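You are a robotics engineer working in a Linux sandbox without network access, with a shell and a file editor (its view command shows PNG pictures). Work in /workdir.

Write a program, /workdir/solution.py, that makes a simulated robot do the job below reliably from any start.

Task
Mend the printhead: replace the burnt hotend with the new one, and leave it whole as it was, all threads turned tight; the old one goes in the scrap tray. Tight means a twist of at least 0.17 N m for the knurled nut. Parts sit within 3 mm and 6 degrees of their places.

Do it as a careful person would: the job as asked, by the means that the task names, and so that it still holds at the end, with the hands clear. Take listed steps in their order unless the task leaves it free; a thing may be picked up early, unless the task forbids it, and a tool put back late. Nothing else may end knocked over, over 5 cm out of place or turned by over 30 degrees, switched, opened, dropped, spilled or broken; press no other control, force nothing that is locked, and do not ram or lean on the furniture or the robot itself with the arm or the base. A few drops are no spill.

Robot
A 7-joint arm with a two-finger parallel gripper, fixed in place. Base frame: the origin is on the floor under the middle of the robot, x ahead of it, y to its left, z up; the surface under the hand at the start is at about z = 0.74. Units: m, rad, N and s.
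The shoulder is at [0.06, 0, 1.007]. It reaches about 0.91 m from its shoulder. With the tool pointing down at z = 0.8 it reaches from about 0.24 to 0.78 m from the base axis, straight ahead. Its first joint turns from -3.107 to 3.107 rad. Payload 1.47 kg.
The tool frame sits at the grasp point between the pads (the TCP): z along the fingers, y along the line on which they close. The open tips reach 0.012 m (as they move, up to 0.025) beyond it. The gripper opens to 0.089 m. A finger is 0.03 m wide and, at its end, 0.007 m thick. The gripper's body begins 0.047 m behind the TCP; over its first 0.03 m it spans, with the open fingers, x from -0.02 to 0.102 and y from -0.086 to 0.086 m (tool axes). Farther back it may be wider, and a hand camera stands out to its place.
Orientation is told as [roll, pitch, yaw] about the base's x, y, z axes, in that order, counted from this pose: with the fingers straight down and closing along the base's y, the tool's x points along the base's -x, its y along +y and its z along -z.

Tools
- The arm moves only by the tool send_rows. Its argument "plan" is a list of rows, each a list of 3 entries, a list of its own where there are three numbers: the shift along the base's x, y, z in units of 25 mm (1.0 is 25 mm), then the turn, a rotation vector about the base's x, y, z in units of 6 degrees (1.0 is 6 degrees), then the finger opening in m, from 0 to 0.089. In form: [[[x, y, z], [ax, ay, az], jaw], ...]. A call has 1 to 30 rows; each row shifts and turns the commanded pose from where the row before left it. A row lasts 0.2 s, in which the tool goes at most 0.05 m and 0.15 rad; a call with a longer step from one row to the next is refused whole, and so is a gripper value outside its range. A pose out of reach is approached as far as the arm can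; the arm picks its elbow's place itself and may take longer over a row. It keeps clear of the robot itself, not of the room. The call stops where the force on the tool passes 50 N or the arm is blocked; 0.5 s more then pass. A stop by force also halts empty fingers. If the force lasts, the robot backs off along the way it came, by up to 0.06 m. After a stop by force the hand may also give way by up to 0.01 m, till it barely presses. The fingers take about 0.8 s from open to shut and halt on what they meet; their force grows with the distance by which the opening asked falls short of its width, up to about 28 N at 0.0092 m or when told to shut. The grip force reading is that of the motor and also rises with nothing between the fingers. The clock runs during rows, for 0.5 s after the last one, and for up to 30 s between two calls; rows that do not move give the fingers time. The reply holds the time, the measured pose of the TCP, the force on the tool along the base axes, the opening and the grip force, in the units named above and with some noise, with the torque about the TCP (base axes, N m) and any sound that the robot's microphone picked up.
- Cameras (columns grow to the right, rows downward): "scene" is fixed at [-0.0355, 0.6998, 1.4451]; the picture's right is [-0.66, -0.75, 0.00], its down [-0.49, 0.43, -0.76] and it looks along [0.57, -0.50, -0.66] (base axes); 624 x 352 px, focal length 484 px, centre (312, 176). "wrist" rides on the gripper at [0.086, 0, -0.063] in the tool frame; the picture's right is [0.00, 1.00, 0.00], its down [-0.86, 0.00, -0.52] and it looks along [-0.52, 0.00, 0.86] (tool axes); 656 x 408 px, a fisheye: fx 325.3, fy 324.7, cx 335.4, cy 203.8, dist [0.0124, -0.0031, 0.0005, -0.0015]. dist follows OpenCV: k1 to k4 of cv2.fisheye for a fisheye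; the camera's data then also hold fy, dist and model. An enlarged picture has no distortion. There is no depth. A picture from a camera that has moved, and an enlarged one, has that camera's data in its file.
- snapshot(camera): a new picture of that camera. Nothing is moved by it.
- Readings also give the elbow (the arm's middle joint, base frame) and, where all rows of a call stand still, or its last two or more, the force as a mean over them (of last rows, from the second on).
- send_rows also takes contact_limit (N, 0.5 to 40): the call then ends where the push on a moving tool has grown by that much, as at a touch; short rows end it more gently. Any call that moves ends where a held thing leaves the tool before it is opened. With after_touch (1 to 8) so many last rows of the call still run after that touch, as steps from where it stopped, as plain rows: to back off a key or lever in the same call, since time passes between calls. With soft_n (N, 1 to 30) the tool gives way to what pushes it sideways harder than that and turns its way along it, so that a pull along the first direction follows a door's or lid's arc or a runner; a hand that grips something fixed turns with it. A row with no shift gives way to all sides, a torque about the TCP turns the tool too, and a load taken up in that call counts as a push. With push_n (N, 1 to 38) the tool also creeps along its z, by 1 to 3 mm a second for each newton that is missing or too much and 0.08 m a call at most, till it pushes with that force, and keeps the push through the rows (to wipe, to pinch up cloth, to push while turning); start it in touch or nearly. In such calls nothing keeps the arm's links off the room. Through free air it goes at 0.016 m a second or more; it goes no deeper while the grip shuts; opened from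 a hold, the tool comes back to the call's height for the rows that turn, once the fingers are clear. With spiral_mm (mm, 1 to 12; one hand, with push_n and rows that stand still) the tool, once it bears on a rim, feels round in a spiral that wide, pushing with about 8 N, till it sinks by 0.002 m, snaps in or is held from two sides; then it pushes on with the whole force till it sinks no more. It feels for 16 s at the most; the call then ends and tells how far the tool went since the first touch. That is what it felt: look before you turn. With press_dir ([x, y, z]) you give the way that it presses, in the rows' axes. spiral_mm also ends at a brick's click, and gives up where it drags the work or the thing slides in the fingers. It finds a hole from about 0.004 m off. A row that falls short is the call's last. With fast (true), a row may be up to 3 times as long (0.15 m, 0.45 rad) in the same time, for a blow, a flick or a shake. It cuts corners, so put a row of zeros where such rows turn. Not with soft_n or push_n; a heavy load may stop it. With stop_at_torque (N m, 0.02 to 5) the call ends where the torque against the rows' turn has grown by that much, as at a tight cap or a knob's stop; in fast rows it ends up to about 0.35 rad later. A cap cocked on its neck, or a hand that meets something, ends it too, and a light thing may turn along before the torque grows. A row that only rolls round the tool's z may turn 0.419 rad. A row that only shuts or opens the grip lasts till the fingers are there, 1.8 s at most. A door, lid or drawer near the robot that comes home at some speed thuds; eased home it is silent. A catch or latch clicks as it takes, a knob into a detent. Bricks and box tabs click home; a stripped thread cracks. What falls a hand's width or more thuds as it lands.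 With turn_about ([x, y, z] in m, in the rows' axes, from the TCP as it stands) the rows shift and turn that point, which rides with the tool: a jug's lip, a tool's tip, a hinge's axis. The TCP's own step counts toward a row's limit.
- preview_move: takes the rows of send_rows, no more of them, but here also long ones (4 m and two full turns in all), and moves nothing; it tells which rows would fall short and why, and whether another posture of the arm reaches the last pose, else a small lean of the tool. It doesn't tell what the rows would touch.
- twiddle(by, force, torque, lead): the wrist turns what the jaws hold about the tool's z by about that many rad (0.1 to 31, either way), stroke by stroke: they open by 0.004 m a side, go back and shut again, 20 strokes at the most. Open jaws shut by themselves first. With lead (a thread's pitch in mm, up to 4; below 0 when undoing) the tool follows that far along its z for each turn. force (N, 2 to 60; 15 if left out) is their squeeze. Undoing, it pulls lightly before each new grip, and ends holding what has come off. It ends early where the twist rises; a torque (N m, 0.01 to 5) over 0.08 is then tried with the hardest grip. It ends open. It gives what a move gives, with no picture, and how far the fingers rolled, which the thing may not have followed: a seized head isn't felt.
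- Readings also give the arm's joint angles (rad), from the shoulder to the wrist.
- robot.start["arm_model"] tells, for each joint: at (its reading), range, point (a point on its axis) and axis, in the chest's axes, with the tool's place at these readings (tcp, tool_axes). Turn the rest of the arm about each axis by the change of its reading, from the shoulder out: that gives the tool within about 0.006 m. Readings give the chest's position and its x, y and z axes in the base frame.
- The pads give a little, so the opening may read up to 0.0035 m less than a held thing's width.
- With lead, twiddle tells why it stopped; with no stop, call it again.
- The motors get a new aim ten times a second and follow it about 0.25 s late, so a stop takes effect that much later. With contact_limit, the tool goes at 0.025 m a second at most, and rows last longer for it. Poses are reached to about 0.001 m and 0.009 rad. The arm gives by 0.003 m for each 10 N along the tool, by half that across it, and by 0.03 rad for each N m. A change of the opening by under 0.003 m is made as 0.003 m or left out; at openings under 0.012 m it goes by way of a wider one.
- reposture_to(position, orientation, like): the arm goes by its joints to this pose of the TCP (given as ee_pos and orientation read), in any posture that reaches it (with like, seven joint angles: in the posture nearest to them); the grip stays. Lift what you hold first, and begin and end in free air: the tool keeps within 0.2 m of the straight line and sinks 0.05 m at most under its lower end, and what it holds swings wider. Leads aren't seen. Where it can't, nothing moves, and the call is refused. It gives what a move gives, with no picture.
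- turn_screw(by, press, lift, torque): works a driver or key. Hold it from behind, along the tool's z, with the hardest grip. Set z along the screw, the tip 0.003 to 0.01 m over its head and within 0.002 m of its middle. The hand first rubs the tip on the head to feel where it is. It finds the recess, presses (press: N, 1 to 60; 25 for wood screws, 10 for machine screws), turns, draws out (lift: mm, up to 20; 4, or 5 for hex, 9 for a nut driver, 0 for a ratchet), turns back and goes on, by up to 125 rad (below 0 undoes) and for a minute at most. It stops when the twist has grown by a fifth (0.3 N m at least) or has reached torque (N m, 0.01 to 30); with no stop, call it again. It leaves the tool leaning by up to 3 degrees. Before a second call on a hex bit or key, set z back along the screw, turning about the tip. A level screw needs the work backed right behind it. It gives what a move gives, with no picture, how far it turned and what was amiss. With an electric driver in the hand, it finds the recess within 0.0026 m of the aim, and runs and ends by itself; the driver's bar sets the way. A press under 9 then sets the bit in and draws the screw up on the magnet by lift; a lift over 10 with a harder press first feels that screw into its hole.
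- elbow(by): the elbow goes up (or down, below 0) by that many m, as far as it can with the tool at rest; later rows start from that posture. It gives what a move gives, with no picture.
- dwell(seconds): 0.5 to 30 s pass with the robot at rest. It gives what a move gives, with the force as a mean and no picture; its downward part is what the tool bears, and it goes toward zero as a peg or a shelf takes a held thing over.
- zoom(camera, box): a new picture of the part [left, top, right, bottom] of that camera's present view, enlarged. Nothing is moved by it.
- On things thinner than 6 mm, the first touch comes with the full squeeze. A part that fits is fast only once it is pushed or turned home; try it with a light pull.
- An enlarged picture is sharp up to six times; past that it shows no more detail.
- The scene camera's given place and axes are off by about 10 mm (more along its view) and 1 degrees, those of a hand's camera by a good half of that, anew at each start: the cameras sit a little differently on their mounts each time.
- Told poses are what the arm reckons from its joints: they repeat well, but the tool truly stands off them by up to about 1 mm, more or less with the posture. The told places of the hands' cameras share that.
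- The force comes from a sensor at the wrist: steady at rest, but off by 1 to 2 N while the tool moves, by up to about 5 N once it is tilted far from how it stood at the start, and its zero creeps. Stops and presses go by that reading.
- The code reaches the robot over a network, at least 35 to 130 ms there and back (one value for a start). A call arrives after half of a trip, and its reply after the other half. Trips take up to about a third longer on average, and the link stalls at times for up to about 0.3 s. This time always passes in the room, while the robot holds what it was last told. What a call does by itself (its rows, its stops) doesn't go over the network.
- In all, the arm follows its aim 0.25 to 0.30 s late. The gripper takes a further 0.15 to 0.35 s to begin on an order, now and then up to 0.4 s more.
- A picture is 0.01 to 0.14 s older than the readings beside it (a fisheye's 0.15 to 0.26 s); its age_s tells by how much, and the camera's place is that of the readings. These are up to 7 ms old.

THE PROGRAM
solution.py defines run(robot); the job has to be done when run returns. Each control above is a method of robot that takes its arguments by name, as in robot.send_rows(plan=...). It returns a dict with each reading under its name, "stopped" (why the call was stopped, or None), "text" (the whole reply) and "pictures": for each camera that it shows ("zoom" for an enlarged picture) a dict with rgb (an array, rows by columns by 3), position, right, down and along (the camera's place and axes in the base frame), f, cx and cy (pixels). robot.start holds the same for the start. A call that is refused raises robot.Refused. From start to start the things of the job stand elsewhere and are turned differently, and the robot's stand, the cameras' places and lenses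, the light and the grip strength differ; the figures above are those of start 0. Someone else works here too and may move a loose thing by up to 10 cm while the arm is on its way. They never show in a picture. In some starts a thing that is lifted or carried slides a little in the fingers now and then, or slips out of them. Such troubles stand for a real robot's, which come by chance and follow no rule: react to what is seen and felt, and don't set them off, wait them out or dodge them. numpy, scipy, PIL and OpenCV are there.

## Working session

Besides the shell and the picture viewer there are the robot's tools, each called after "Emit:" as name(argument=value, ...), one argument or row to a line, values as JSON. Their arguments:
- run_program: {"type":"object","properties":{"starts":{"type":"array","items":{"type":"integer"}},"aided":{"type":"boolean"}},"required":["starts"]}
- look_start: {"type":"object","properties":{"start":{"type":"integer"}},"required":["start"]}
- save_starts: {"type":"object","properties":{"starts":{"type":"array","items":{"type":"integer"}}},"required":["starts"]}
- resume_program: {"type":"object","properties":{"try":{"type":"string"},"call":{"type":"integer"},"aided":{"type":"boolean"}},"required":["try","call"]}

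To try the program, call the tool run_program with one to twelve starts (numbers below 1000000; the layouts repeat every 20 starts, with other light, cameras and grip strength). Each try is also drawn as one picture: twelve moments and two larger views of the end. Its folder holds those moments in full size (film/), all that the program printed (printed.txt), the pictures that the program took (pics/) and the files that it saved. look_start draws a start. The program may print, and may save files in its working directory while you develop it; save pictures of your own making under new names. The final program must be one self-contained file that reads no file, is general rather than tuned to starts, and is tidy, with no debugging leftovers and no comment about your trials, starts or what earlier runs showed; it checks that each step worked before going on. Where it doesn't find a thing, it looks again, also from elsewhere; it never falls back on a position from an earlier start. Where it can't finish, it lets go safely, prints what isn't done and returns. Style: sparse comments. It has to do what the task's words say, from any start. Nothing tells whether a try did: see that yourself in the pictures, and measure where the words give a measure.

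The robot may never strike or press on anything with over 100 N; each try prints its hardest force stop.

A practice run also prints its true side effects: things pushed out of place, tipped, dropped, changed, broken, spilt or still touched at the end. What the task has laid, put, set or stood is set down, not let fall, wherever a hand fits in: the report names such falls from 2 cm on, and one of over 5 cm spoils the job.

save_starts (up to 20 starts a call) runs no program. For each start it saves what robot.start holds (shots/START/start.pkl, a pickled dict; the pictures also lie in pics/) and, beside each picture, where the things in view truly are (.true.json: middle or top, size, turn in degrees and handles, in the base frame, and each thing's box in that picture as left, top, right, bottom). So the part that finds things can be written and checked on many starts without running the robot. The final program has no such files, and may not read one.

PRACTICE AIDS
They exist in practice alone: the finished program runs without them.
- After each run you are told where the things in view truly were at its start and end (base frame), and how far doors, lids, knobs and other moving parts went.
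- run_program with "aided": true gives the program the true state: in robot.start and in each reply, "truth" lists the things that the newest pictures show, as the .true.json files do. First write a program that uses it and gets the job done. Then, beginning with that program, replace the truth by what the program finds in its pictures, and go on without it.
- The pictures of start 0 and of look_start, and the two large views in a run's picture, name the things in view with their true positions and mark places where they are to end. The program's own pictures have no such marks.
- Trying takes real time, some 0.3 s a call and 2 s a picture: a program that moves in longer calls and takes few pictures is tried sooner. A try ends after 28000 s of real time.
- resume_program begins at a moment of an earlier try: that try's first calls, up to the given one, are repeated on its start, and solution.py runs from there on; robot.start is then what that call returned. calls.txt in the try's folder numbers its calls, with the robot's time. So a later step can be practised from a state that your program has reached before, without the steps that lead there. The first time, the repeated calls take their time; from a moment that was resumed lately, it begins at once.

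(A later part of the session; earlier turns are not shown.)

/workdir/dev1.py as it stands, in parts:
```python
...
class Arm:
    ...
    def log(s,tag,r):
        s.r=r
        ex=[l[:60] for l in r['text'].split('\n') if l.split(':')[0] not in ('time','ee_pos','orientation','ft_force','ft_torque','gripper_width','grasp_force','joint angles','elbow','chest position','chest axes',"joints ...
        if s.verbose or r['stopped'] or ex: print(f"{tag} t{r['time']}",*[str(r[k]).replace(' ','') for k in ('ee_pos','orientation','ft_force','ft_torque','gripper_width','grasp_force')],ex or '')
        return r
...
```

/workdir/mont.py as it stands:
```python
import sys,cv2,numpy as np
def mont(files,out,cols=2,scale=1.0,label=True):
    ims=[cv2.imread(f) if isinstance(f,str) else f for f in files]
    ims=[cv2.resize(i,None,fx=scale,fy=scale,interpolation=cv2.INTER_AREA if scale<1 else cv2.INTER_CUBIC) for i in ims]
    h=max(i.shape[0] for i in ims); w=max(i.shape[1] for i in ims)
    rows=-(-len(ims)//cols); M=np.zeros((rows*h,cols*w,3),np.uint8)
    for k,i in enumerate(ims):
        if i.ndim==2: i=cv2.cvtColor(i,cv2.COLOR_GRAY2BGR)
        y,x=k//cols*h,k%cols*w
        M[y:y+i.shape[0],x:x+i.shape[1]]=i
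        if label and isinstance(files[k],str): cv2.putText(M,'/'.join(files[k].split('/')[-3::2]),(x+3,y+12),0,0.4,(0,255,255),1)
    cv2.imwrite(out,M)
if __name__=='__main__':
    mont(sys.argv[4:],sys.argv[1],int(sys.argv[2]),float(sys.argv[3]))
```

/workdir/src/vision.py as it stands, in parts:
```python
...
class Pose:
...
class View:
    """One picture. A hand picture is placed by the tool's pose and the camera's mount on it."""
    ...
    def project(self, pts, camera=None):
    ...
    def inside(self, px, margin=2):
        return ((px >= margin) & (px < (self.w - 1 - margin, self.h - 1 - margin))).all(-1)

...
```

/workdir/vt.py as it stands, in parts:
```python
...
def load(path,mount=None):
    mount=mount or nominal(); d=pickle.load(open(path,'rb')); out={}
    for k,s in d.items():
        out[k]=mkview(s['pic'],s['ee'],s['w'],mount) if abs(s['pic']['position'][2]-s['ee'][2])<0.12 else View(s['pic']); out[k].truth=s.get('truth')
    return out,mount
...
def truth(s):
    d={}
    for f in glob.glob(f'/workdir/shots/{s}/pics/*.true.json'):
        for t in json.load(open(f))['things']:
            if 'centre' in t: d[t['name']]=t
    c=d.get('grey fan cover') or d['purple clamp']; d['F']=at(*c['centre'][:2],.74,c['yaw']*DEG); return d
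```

View /tmp/a.png

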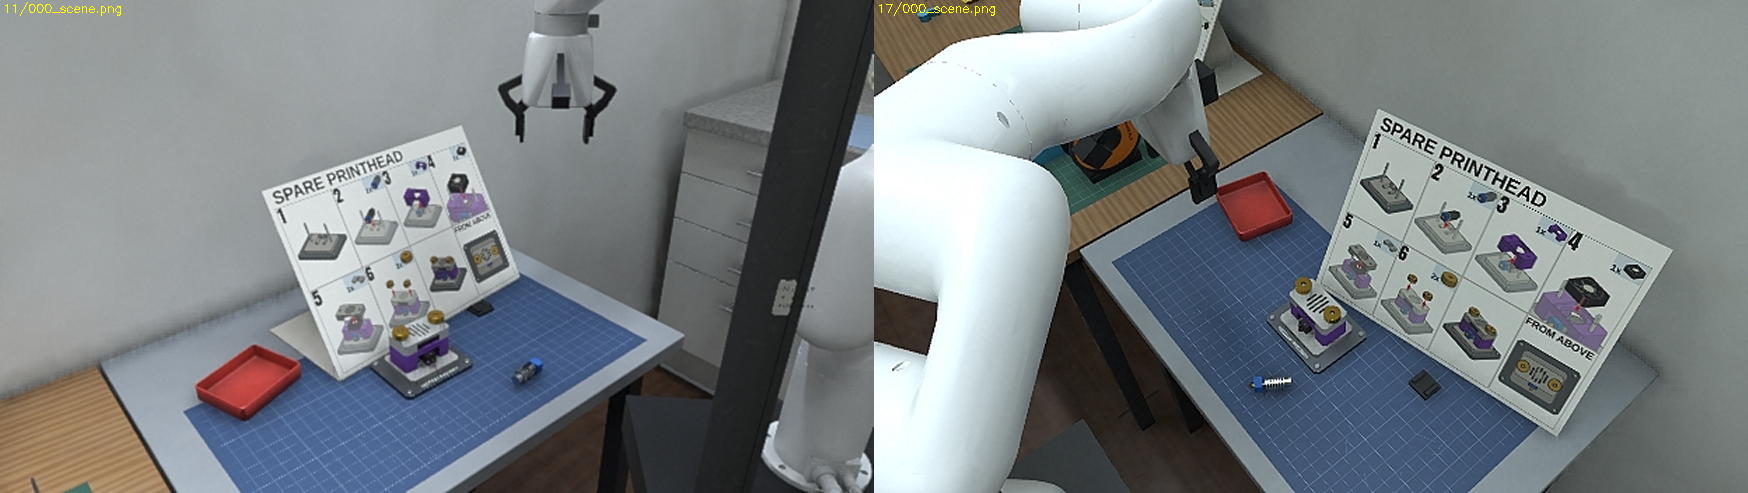

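```bash
cd /workdir && python3 - <<'E'
from vt import *
for s in range(20):
    d=truth(s); F=d['F']; L=d['leaflet']; P=F.inv*at(*L['centre'],L['yaw']*DEG)
    a,b=P([(-.21,-L['size'][1]/2,0),(.21,-L['size'][1]/2,0)])
    o=[s,'r %.2f'%np.hypot(*F.p[:2]),'psi-az %4.0f'%((F.yaw+PI/2-np.arctan2(F.p[1],F.p[0]))/DEG),'foot',a[:2].round(3),b[:2].round(3),'v0 %.3f'%np.interp(0,[a[0],b[0]],[a[1],b[1]])]
    for n in('scrap tray','new hotend'):
        T=d.get(n)
        if T: T=F.inv*at(*T['centre'],T['yaw']*DEG); o+=[n[-4:],T.p[:2].round(2),'%.0f'%(T.yaw/DEG),'r %.2f'%np.hypot(*F(T.p)[:2])]
    print(*o)
print(L)
# leaflet lean from the pictures: compare top corners
st=pickle.load(open('shots/11/start.pkl','rb')); v=View(st['pictures']['scene']); d=truth(11); L=d['leaflet']; P=at(*L['centre'][:2],.74,L['yaw']*DEG)
for y in (-.0965,0,.0965): print(y,v.project(P([(-.21,y,0),(-.21,y,.265),(.21,y,.265)])).round(0).tolist())
print(np.array([[343,380],[263,190],[463,125],[270,330]])/1.4)
E
```

```text
0 r 0.54 psi-az  -30 foot [-0.172  0.122] [0.248 0.137] v0 0.128 tend [-0.11  0.02] -172 r 0.61Traceback (most recent call last):
  File "<stdin>", line 3, in <module>
KeyError: 'leaflet'
```

```bash
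cd /workdir && python3 - <<'E'
import re
s=open('vt.py').read()
s=s.replace("    c=d.get('grey fan cover')","""    for f in glob.glob(f'/workdir/runs/007_start{s}/shots.pkl'):
        for k,x in pickle.load(open(f,'rb')).items():
            if k in('s1','s2'):
                for t in x['truth']:
                    if 'centre' in t: d.setdefault(t['name'],t)
    c=d.get('grey fan cover')""")
open('vt.py','w').write(s)
E
python3 - <<'E'
from vt import *
for s in range(20):
    d=truth(s); F=d['F']; L=d.get('leaflet')
    o=[s,'r %.2f'%np.hypot(*F.p[:2]),'psi-az %4.0f'%((F.yaw+PI/2-np.arctan2(F.p[1],F.p[0]))/DEG)]
    if L:
        P=F.inv*at(*L['centre'],L['yaw']*DEG); a,b=P([(-.21,-L['size'][1]/2,0),(.21,-L['size'][1]/2,0)])
        o+=['foot',a[:2].round(3),b[:2].round(3),'v0 %.3f'%np.interp(0,[a[0],b[0]],[a[1],b[1]])]
    for n in('scrap tray','new hotend'):
        T=d.get(n)
        if T: T=F.inv*at(*T['centre'],T['yaw']*DEG); o+=[n[-4:],T.p[:2].round(2),'%.0f'%(T.yaw/DEG),'r %.2f'%np.hypot(*F(T.p)[:2])]
    print(*o)
st=pickle.load(open('shots/11/start.pkl','rb')); v=View(st['pictures']['scene']); d=truth(11); L=d['leaflet']; P=at(*L['centre'][:2],.74,L['yaw']*DEG)
for y in (-.0965,0,.0965): print(y,v.project(P([(-.21,y,0),(-.21,y,.265),(.21,y,.265)])).round(0).tolist())
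print((np.array([[343,380],[263,190],[463,125],[270,330]])/1.4).round().tolist())
E
```

```text
0 r 0.54 psi-az  -30 foot [-0.172  0.122] [0.248 0.137] v0 0.128 tend [-0.11  0.02] -172 r 0.61
1 r 0.58 psi-az  -12 foot [-0.226  0.142] [0.194 0.135] v0 0.138 tray [-0.18  0.02] 27 r 0.66 tend [ 0.18 -0.02] -73 r 0.55
2 r 0.51 psi-az  -25 foot [-0.215  0.118] [0.205 0.14 ] v0 0.129 tray [-0.2  -0.05] -25 r 0.59 tend [ 0.03 -0.1 ] -49 r 0.41
3 r 0.58 psi-az  -28 foot [-0.13   0.113] [0.288 0.069] v0 0.099 tray [-0.26  0.01] 14 r 0.74 tend [ 0.04 -0.11] -74 r 0.47
4 r 0.63 psi-az  -11 foot [-0.259  0.111] [0.161 0.111] v0 0.111 tray [-0.22  0.02] -16 r 0.72 tend [-0.03 -0.13] 149 r 0.51
5 r 0.54 psi-az  -18 foot [-0.21   0.129] [0.21  0.121] v0 0.125 tray [-0.25  0.04] 4 r 0.70 tend [-0.2  -0.08] -114 r 0.57
6 r 0.48 psi-az  -14 foot [-0.128  0.129] [0.289 0.077] v0 0.113 tray [-0.24 -0.05] -0 r 0.55 tend [ 0.1  -0.12] -163 r 0.34
7 r 0.50 psi-az  -20 foot [-0.245  0.13 ] [0.175 0.115] v0 0.121 tray [-0.15 -0.08] -23 r 0.50 tend [0.14 0.07] 135 r 0.54
8 r 0.54 psi-az  -30 foot [-0.244  0.128] [0.176 0.113] v0 0.119 tray [-0.15 -0.01] 35 r 0.62 tend [ 0.22 -0.  ] 160 r 0.47
9 r 0.48 psi-az  -14 foot [-0.225  0.137] [0.195 0.115] v0 0.125 tray [-0.17 -0.02] -19 r 0.54 tend [ 0.12 -0.07] -13 r 0.40
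10 r 0.54 psi-az  -18 foot [-0.116  0.139] [0.301 0.088] v0 0.125 tend [0.12 0.03] -115 r 0.55
11 r 0.56 psi-az  -23 foot [-0.115  0.043] [0.303 0.086] v0 0.055 tray [-0.22  0.12] 19 r 0.77 tend [ 0.11 -0.13] 96 r 0.41
12 r 0.48 psi-az  -14 tray [-0.21 -0.09] -23 r 0.50 tend [0.06 0.07] 110 r 0.54
13 r 0.57 psi-az   -7 foot [-0.264  0.139] [0.156 0.117] v0 0.125 tray [-0.25  0.02] 16 r 0.66 tend [-0.13  0.01] 132 r 0.61
14 r 0.54 psi-az  -30 foot [-0.149  0.107] [0.271 0.114] v0 0.109 tray [-0.24 -0.06] -8 r 0.65 tend [ 0.11 -0.09] -87 r 0.41
15 r 0.50 psi-az  -20 foot [-0.222  0.107] [0.198 0.114] v0 0.111 tray [-0.21 -0.08] 8 r 0.54 tend [0.26 0.09] 51 r 0.56
16 r 0.61 psi-az  -21 tend [ 0.   -0.13] -46 r 0.49
17 r 0.53 psi-az  -13 foot [-0.065  0.048] [0.345 0.135] v0 0.062 tray [-0.26  0.07] -13 r 0.69 tend [ 0.03 -0.12] -33 r 0.41
18 r 0.66 psi-az   21 tray [-0.24 -0.05] -3 r 0.56 tend [ 0.12 -0.08] -33 r 0.64
19 r 0.67 psi-az   -2 tray [-0.24  0.04] 16 r 0.75 tend [0.24 0.06] -175 r 0.75
-0.0965 [[232.0, 261.0], [220.0, 145.0], [366.0, 91.0]]
0 [[205.0, 241.0], [190.0, 130.0], [335.0, 82.0]]
0.0965 [[181.0, 224.0], [164.0, 117.0], [308.0, 74.0]]
[[245.0, 271.0], [188.0, 136.0], [331.0, 89.0], [193.0, 236.0]]
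```

```bash
cd /workdir && ls runs; grep -h -i -A1 "twiddle" runs/00[2-6]*/printed.txt | cut -c1-330 | head -30
```

```text
002_start0
003_start0
004_start0
005_start0
006_start0
007_start1
007_start11
007_start13
007_start14
007_start17
007_start2
007_start3
007_start4
007_start5
007_start6
007_start8
007_start9
008_start0
twiddle {'by': -6.28, 'force': 20, 'torque': 0.6, 'lead': -1.0} t 56.2 [0.465, 0.2342, 0.9203] [-0.002, 0.01, 1.229] F [0.0, 0.2, 0.3] [-0.03, 0.0, 0.0] w 0.0 22.5 j7 -2.991 stop the jaws are shut, and hold nothing
    | ['mean force: [0.07, 0.17, 0.31]', 'fingers rolled: 0.0', 'strokes: 0', 'stopped: the jaws are shut, and hold nothing']
--
twiddle {'by': -31, 'force': 20, 'torque': 0.6, 'lead': -1.0} t 58.5 [0.465, 0.2342, 0.9203] [-0.002, 0.01, 1.229] F [0.0, 0.2, 0.3] [-0.03, 0.01, 0.01] w 0.0 23.0 j7 -2.991 stop the jaws are shut, and hold nothing
    | ['mean force: [0.1, 0.18, 0.32]', 'fingers rolled: 0.0', 'strokes: 0', 'stopped: the jaws are shut, and hold nothing']
--
twiddle {'by': -6.28, 'force': 20, 'torque': 0.6, 'lead': -1.0} t 72.2 [0.4642, 0.2369, 0.8342] [-0.004, 0.005, 0.0] F [0.1, -0.1, 0.1] [0.02, 0.03, 0.0] w 0.0381 0.0 j7 -2.618 stop None
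    | ['mean force: [0.15, -0.09, 0.09]', 'fingers rolled: -6.283', 'strokes: 3']
--
twiddle {'by': -31, 'force': 20, 'torque': 0.6, 'lead': -1.0} t 147.1 [0.4652, 0.237, 0.8368] [0.0, -0.003, 0.176] F [-0.2, 0.0, 0.5] [0.0, -0.02, 0.01] w 0.0381 0.0 j7 -2.702 stop None
    | ['mean force: [-0.11, -0.03, 0.46]', 'fingers rolled: -15.882', 'strokes: 6']
--
twiddle {'by': -31, 'force': 20, 'torque': 0.6, 'lead': -1.0} t 223.8 [0.4651, 0.2369, 0.8397] [0.005, 0.009, 0.166] F [0.0, 0.4, 0.3] [-0.05, 0.01, 0.01] w 0.0381 0.0 j7 -2.681 stop None
    | ['mean force: [0.01, 0.49, 0.3]', 'fingers rolled: -15.708', 'strokes: 6']
--
twiddle {'by': -31, 'force': 20, 'torque': 0.6, 'lead': -1.0} t 267.1 [0.4649, 0.2372, 0.8459] [0.002, 0.009, 0.157] F [-0.1, 0.1, -0.2] [-0.01, 0.0, 0.0] w 0.0248 27.9 j7 -2.67 stop it has come off its thread and is still held
    | ['fingers rolled: -6.283', 'strokes: 5', 'stopped: it has come off its thread and is still held']
--
twiddle {'by': -31, 'force': 20, 'torque': 0.6, 'lead': -1.0} t 355.9 [0.465, 0.3033, 0.8353] [-0.017, -0.002, 0.869] F [0.0, 0.2, 0.1] [-0.03, 0.01, 0.0] w 0.0381 0.1 j7 -2.986 stop None
    | ['mean force: [-0.13, 0.25, 0.07]', 'fingers rolled: -16.581', 'strokes: 6']
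twiddle {'by': -31, 'force': 20, 'torque': 0.6, 'lead': -1.0} t 430.7 [0.4651, 0.303, 0.8379] [-0.002, -0.003, 0.873] F [0.0, 0.2, 0.1] [-0.03, 0.0, 0.0] w 0.0381 0.0 j7 -3.061 stop None
    | ['mean force: [0.07, 0.27, 0.04]', 'fingers rolled: -15.708', 'strokes: 6']
twiddle {'by': -31, 'force': 20, 'torque': 0.6, 'lead': -1.0} t 462.0 [0.4647, 0.3027, 0.8438] [0.004, 0.0, 0.867] F [0.1, 0.2, -0.3] [-0.02, 0.02, 0.0] w 0.0248 27.5 j7 -3.063 stop it has come off its thread and is still held
    | ['fingers rolled: -6.283', 'strokes: 3', 'stopped: it has come off its thread and is still held']
```

```bash
cd /workdir && python3 - <<'E'
from vt import *
def ch(v,pts):
    px=v.project(np.atleast_2d(pts)); px=px[v.inside(px)].round().astype(int)
    if not len(px): return None
    c=np.log(cv2.medianBlur(v.rgb,3)[px[:,1],px[:,0]]+10.); return np.c_[c[:,0]-c[:,1],c[:,2]-c[:,1],c[:,1]]
f=lambda x:'-' if x is None else '(%.2f %.2f %.1f)'%tuple(np.median(x,0))
for s in [1,2,3,4,5,6,8,9,11,13,14,17]:
    V,m=load(f'runs/007_start{s}/shots.pkl'); d=truth(s); F=d['F']; v=V['s1']; w=V['s2']
    sc=View(pickle.load(open(f'shots/{s}/start.pkl','rb'))['pictures']['scene'])
    G=F(np.array([(u,x,0) for u in np.arange(-.3,.3,.01) for x in np.arange(-.17,.03,.01)]))
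    a=ch(v,G); b=ch(w,G); ab=np.r_[a,b]; q=np.percentile(ab[:,1]-ab[:,0],[25,50,95])
    H=d['new hotend']; H=at(*H['centre'],H['yaw']*DEG); hv=V['h00']
    print(s,'mat',f(ab),q.round(2),'scene',f(ch(sc,G)),'tray',f(ch(w,np.array(d['scrap tray']['centre']))),'cover',f(ch(V['c1'],F([(0.025,.018,.066),(-0.025,.018,.066),(0.025,-.018,.066),(-0.025,-.018,.066)]))),'block',f(ch(hv,H([(0,-.016,.008)]))),'table',f(ch(v,F([(.1,-.22,0),(.2,-.22,0)]))))
V,m=load('runs/008_start0/shots.pkl'); p,R,fp,fR=pickle.load(open('cal0.pkl','rb')); m.pose=Pose(p,R); F=Pose(fp,fR)
print('clamp',f(ch(V['clampon0'],F([(.025,.015,.05)]))),f(ch(V['clampon0'],F([(-.042,0,.035)]))),'nut',f(ch(V['nut0'],[(.358,.17,.754)])),'fan',f(ch(V['fan0'],[(.349+.016,.36+.016,.755)])),f(ch(V['fan0'],[(.349+.012,.36,.755)])),f(ch(V['fan0'],[(.349,.36,.755)])),'burnt',f(ch(V['hoton2'],F([(0,0,.04)]))),'mat',f(ch(V['fan0'],[(.37,.39,.74)])),'plate',f(ch(V['hoton2'],F([(0.02,.042,.006)]))))
E
```

```text
1 mat (-0.03 0.16 4.9) [0.16 0.19 0.26] scene (-0.15 0.24 4.7) tray (0.89 -0.13 4.6) cover (0.13 -0.10 5.3) block (-0.35 0.44 4.6) table (0.22 -0.14 4.7)
2 mat (-0.12 0.22 4.8) [0.22 0.34 0.41] scene (-0.13 0.24 4.6) tray (0.76 -0.08 4.7) cover (0.05 -0.05 4.9) block (-0.45 0.51 4.5) table (0.01 0.00 4.9)
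3 mat (-0.12 0.26 4.7) [0.34 0.38 0.43] scene (-0.16 0.28 4.8) tray (0.82 -0.04 4.5) cover (0.15 -0.16 4.7) block (-0.16 0.34 4.0) table (0.08 0.06 3.2)
4 mat (-0.09 0.17 4.7) [0.23 0.26 0.32] scene (-0.15 0.20 4.7) tray (0.87 -0.15 4.4) cover (0.07 -0.09 5.1) block (-0.42 0.46 4.4) table (0.16 -0.15 4.4)
5 mat (-0.08 0.20 4.9) [0.26 0.29 0.34] scene (-0.17 0.27 4.7) tray (0.87 -0.11 4.7) cover (0.08 -0.06 5.1) block (-0.38 0.47 4.7) table (0.23 -0.10 3.8)
6 mat (-0.14 0.20 4.8) [0.28 0.34 0.4 ] scene (-0.18 0.21 4.8) tray (0.80 -0.09 4.6) cover (0.02 -0.05 5.2) block (-0.52 0.47 4.2) table (0.20 -0.16 4.2)
8 mat (-0.18 0.26 4.7) [0.39 0.45 0.52] scene (-0.24 0.30 4.5) tray (0.69 -0.01 4.5) cover (-0.00 -0.01 5.0) block (-0.60 0.57 3.7) table (0.09 -0.01 3.8)
9 mat (-0.08 0.18 4.6) [0.21 0.26 0.32] scene (-0.11 0.21 4.6) tray (0.81 -0.12 4.5) cover (0.07 -0.07 5.1) block (-0.42 0.48 4.6) table (0.26 -0.17 4.1)
11 mat (-0.17 0.23 5.0) [0.37 0.4  0.48] scene (-0.25 0.33 4.6) tray (0.88 -0.09 4.6) cover (-0.01 -0.03 5.1) block (-0.51 0.51 4.6) table (-0.02 -0.00 4.7)
13 mat (-0.17 0.23 4.7) [0.37 0.39 0.45] scene (-0.17 0.25 4.6) tray (0.80 -0.07 4.5) cover (-0.01 -0.04 5.1) block (-0.53 0.52 4.7) table (0.18 -0.11 4.3)
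14 mat (-0.17 0.24 4.9) [0.36 0.4  0.47] scene (-0.20 0.29 4.7) tray (0.75 -0.06 4.8) cover (0.00 -0.02 5.2) block (-0.48 0.51 4.6) table (0.12 -0.06 3.9)
17 mat (-0.13 0.19 4.8) [0.3  0.32 0.37] scene (-0.25 0.27 4.5) tray (0.91 -0.14 4.4) cover (0.04 -0.08 5.0) block (-0.45 0.46 4.5) table (0.03 -0.04 5.0)
clamp (0.39 0.67 4.3) (0.40 0.69 4.1) nut (0.27 -0.94 4.7) fan (0.00 -0.02 4.0) (0.09 0.09 2.4) (0.04 -0.05 4.9) burnt (0.04 -0.10 4.3) mat (-0.16 0.18 4.9) plate (-0.04 0.05 5.1)
```

```bash
cd /workdir
python3 - <<'E'
import pickle,numpy as np
np.set_printoptions(precision=4,suppress=True,linewidth=200)
st=pickle.load(open('shots/3/start.pkl','rb')); am=st['arm_model']
print({k:v for k,v in am.items() if k!='joints'} if isinstance(am,dict) else am)
for j in am['joints']: print(j)
for s in range(20):
    st=pickle.load(open(f'shots/{s}/start.pkl','rb')); print(s,st['chest position'],np.array(st['arm_model']['joints'][1]['point']),st['pictures']['wrist']['f'],st['pictures']['wrist']['rgb'].shape,end=' | ' if s%2==0 else '\n')
E
grep -h -i -B1 -A3 "preview\|fall short" runs/00*/printed.txt | head -20 | cut -c1-300
```

```text
{'at': [0.78924, -0.13125, 0.0295, 1.98776, 0.00384, 1.28456, -2.32425], 'range': [[-3.05433, 3.05433], [-2.02458, 2.05949], [-3.05433, 3.05433], [-0.05236, 3.15905], [-3.05433, 3.05433], [-1.65806, 3.10669], [-3.05433, 3.05433]], 'point': [[0.06, 0.0, 0.0], [0.06, 0.0, 0.0], [0.033, -0.0272, 0.2905], [0.0685, 0.0108, 0.2973], [0.3081, 0.2666, 0.2752], [0.3081, 0.2666, 0.2752], [0.3601, 0.322, 0.1782]], 'axis': [[0.0, 0.0, 1.0], [-0.7098, 0.7044, 0.0], [-0.0922, -0.0929, 0.9914], [-0.73, 0.6834, -0.0039], [0.6565, 0.6997, -0.2819], [-0.7293, 0.6842, -0.0001], [0.0004, 0.0003, -1.0]], 'slides': [False, False, False, False, False, False, False],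 'tcp': [0.3602, 0.3221, 0.0284], 'tool_axes': [[-1.0, 0.0, -0.0004], [0.0, 1.0, 0.0003], [0.0004, 0.0003, -1.0]]}Traceback (most recent call last):
  File "<stdin>", line 5, in <module>
KeyError: 'joints'
```

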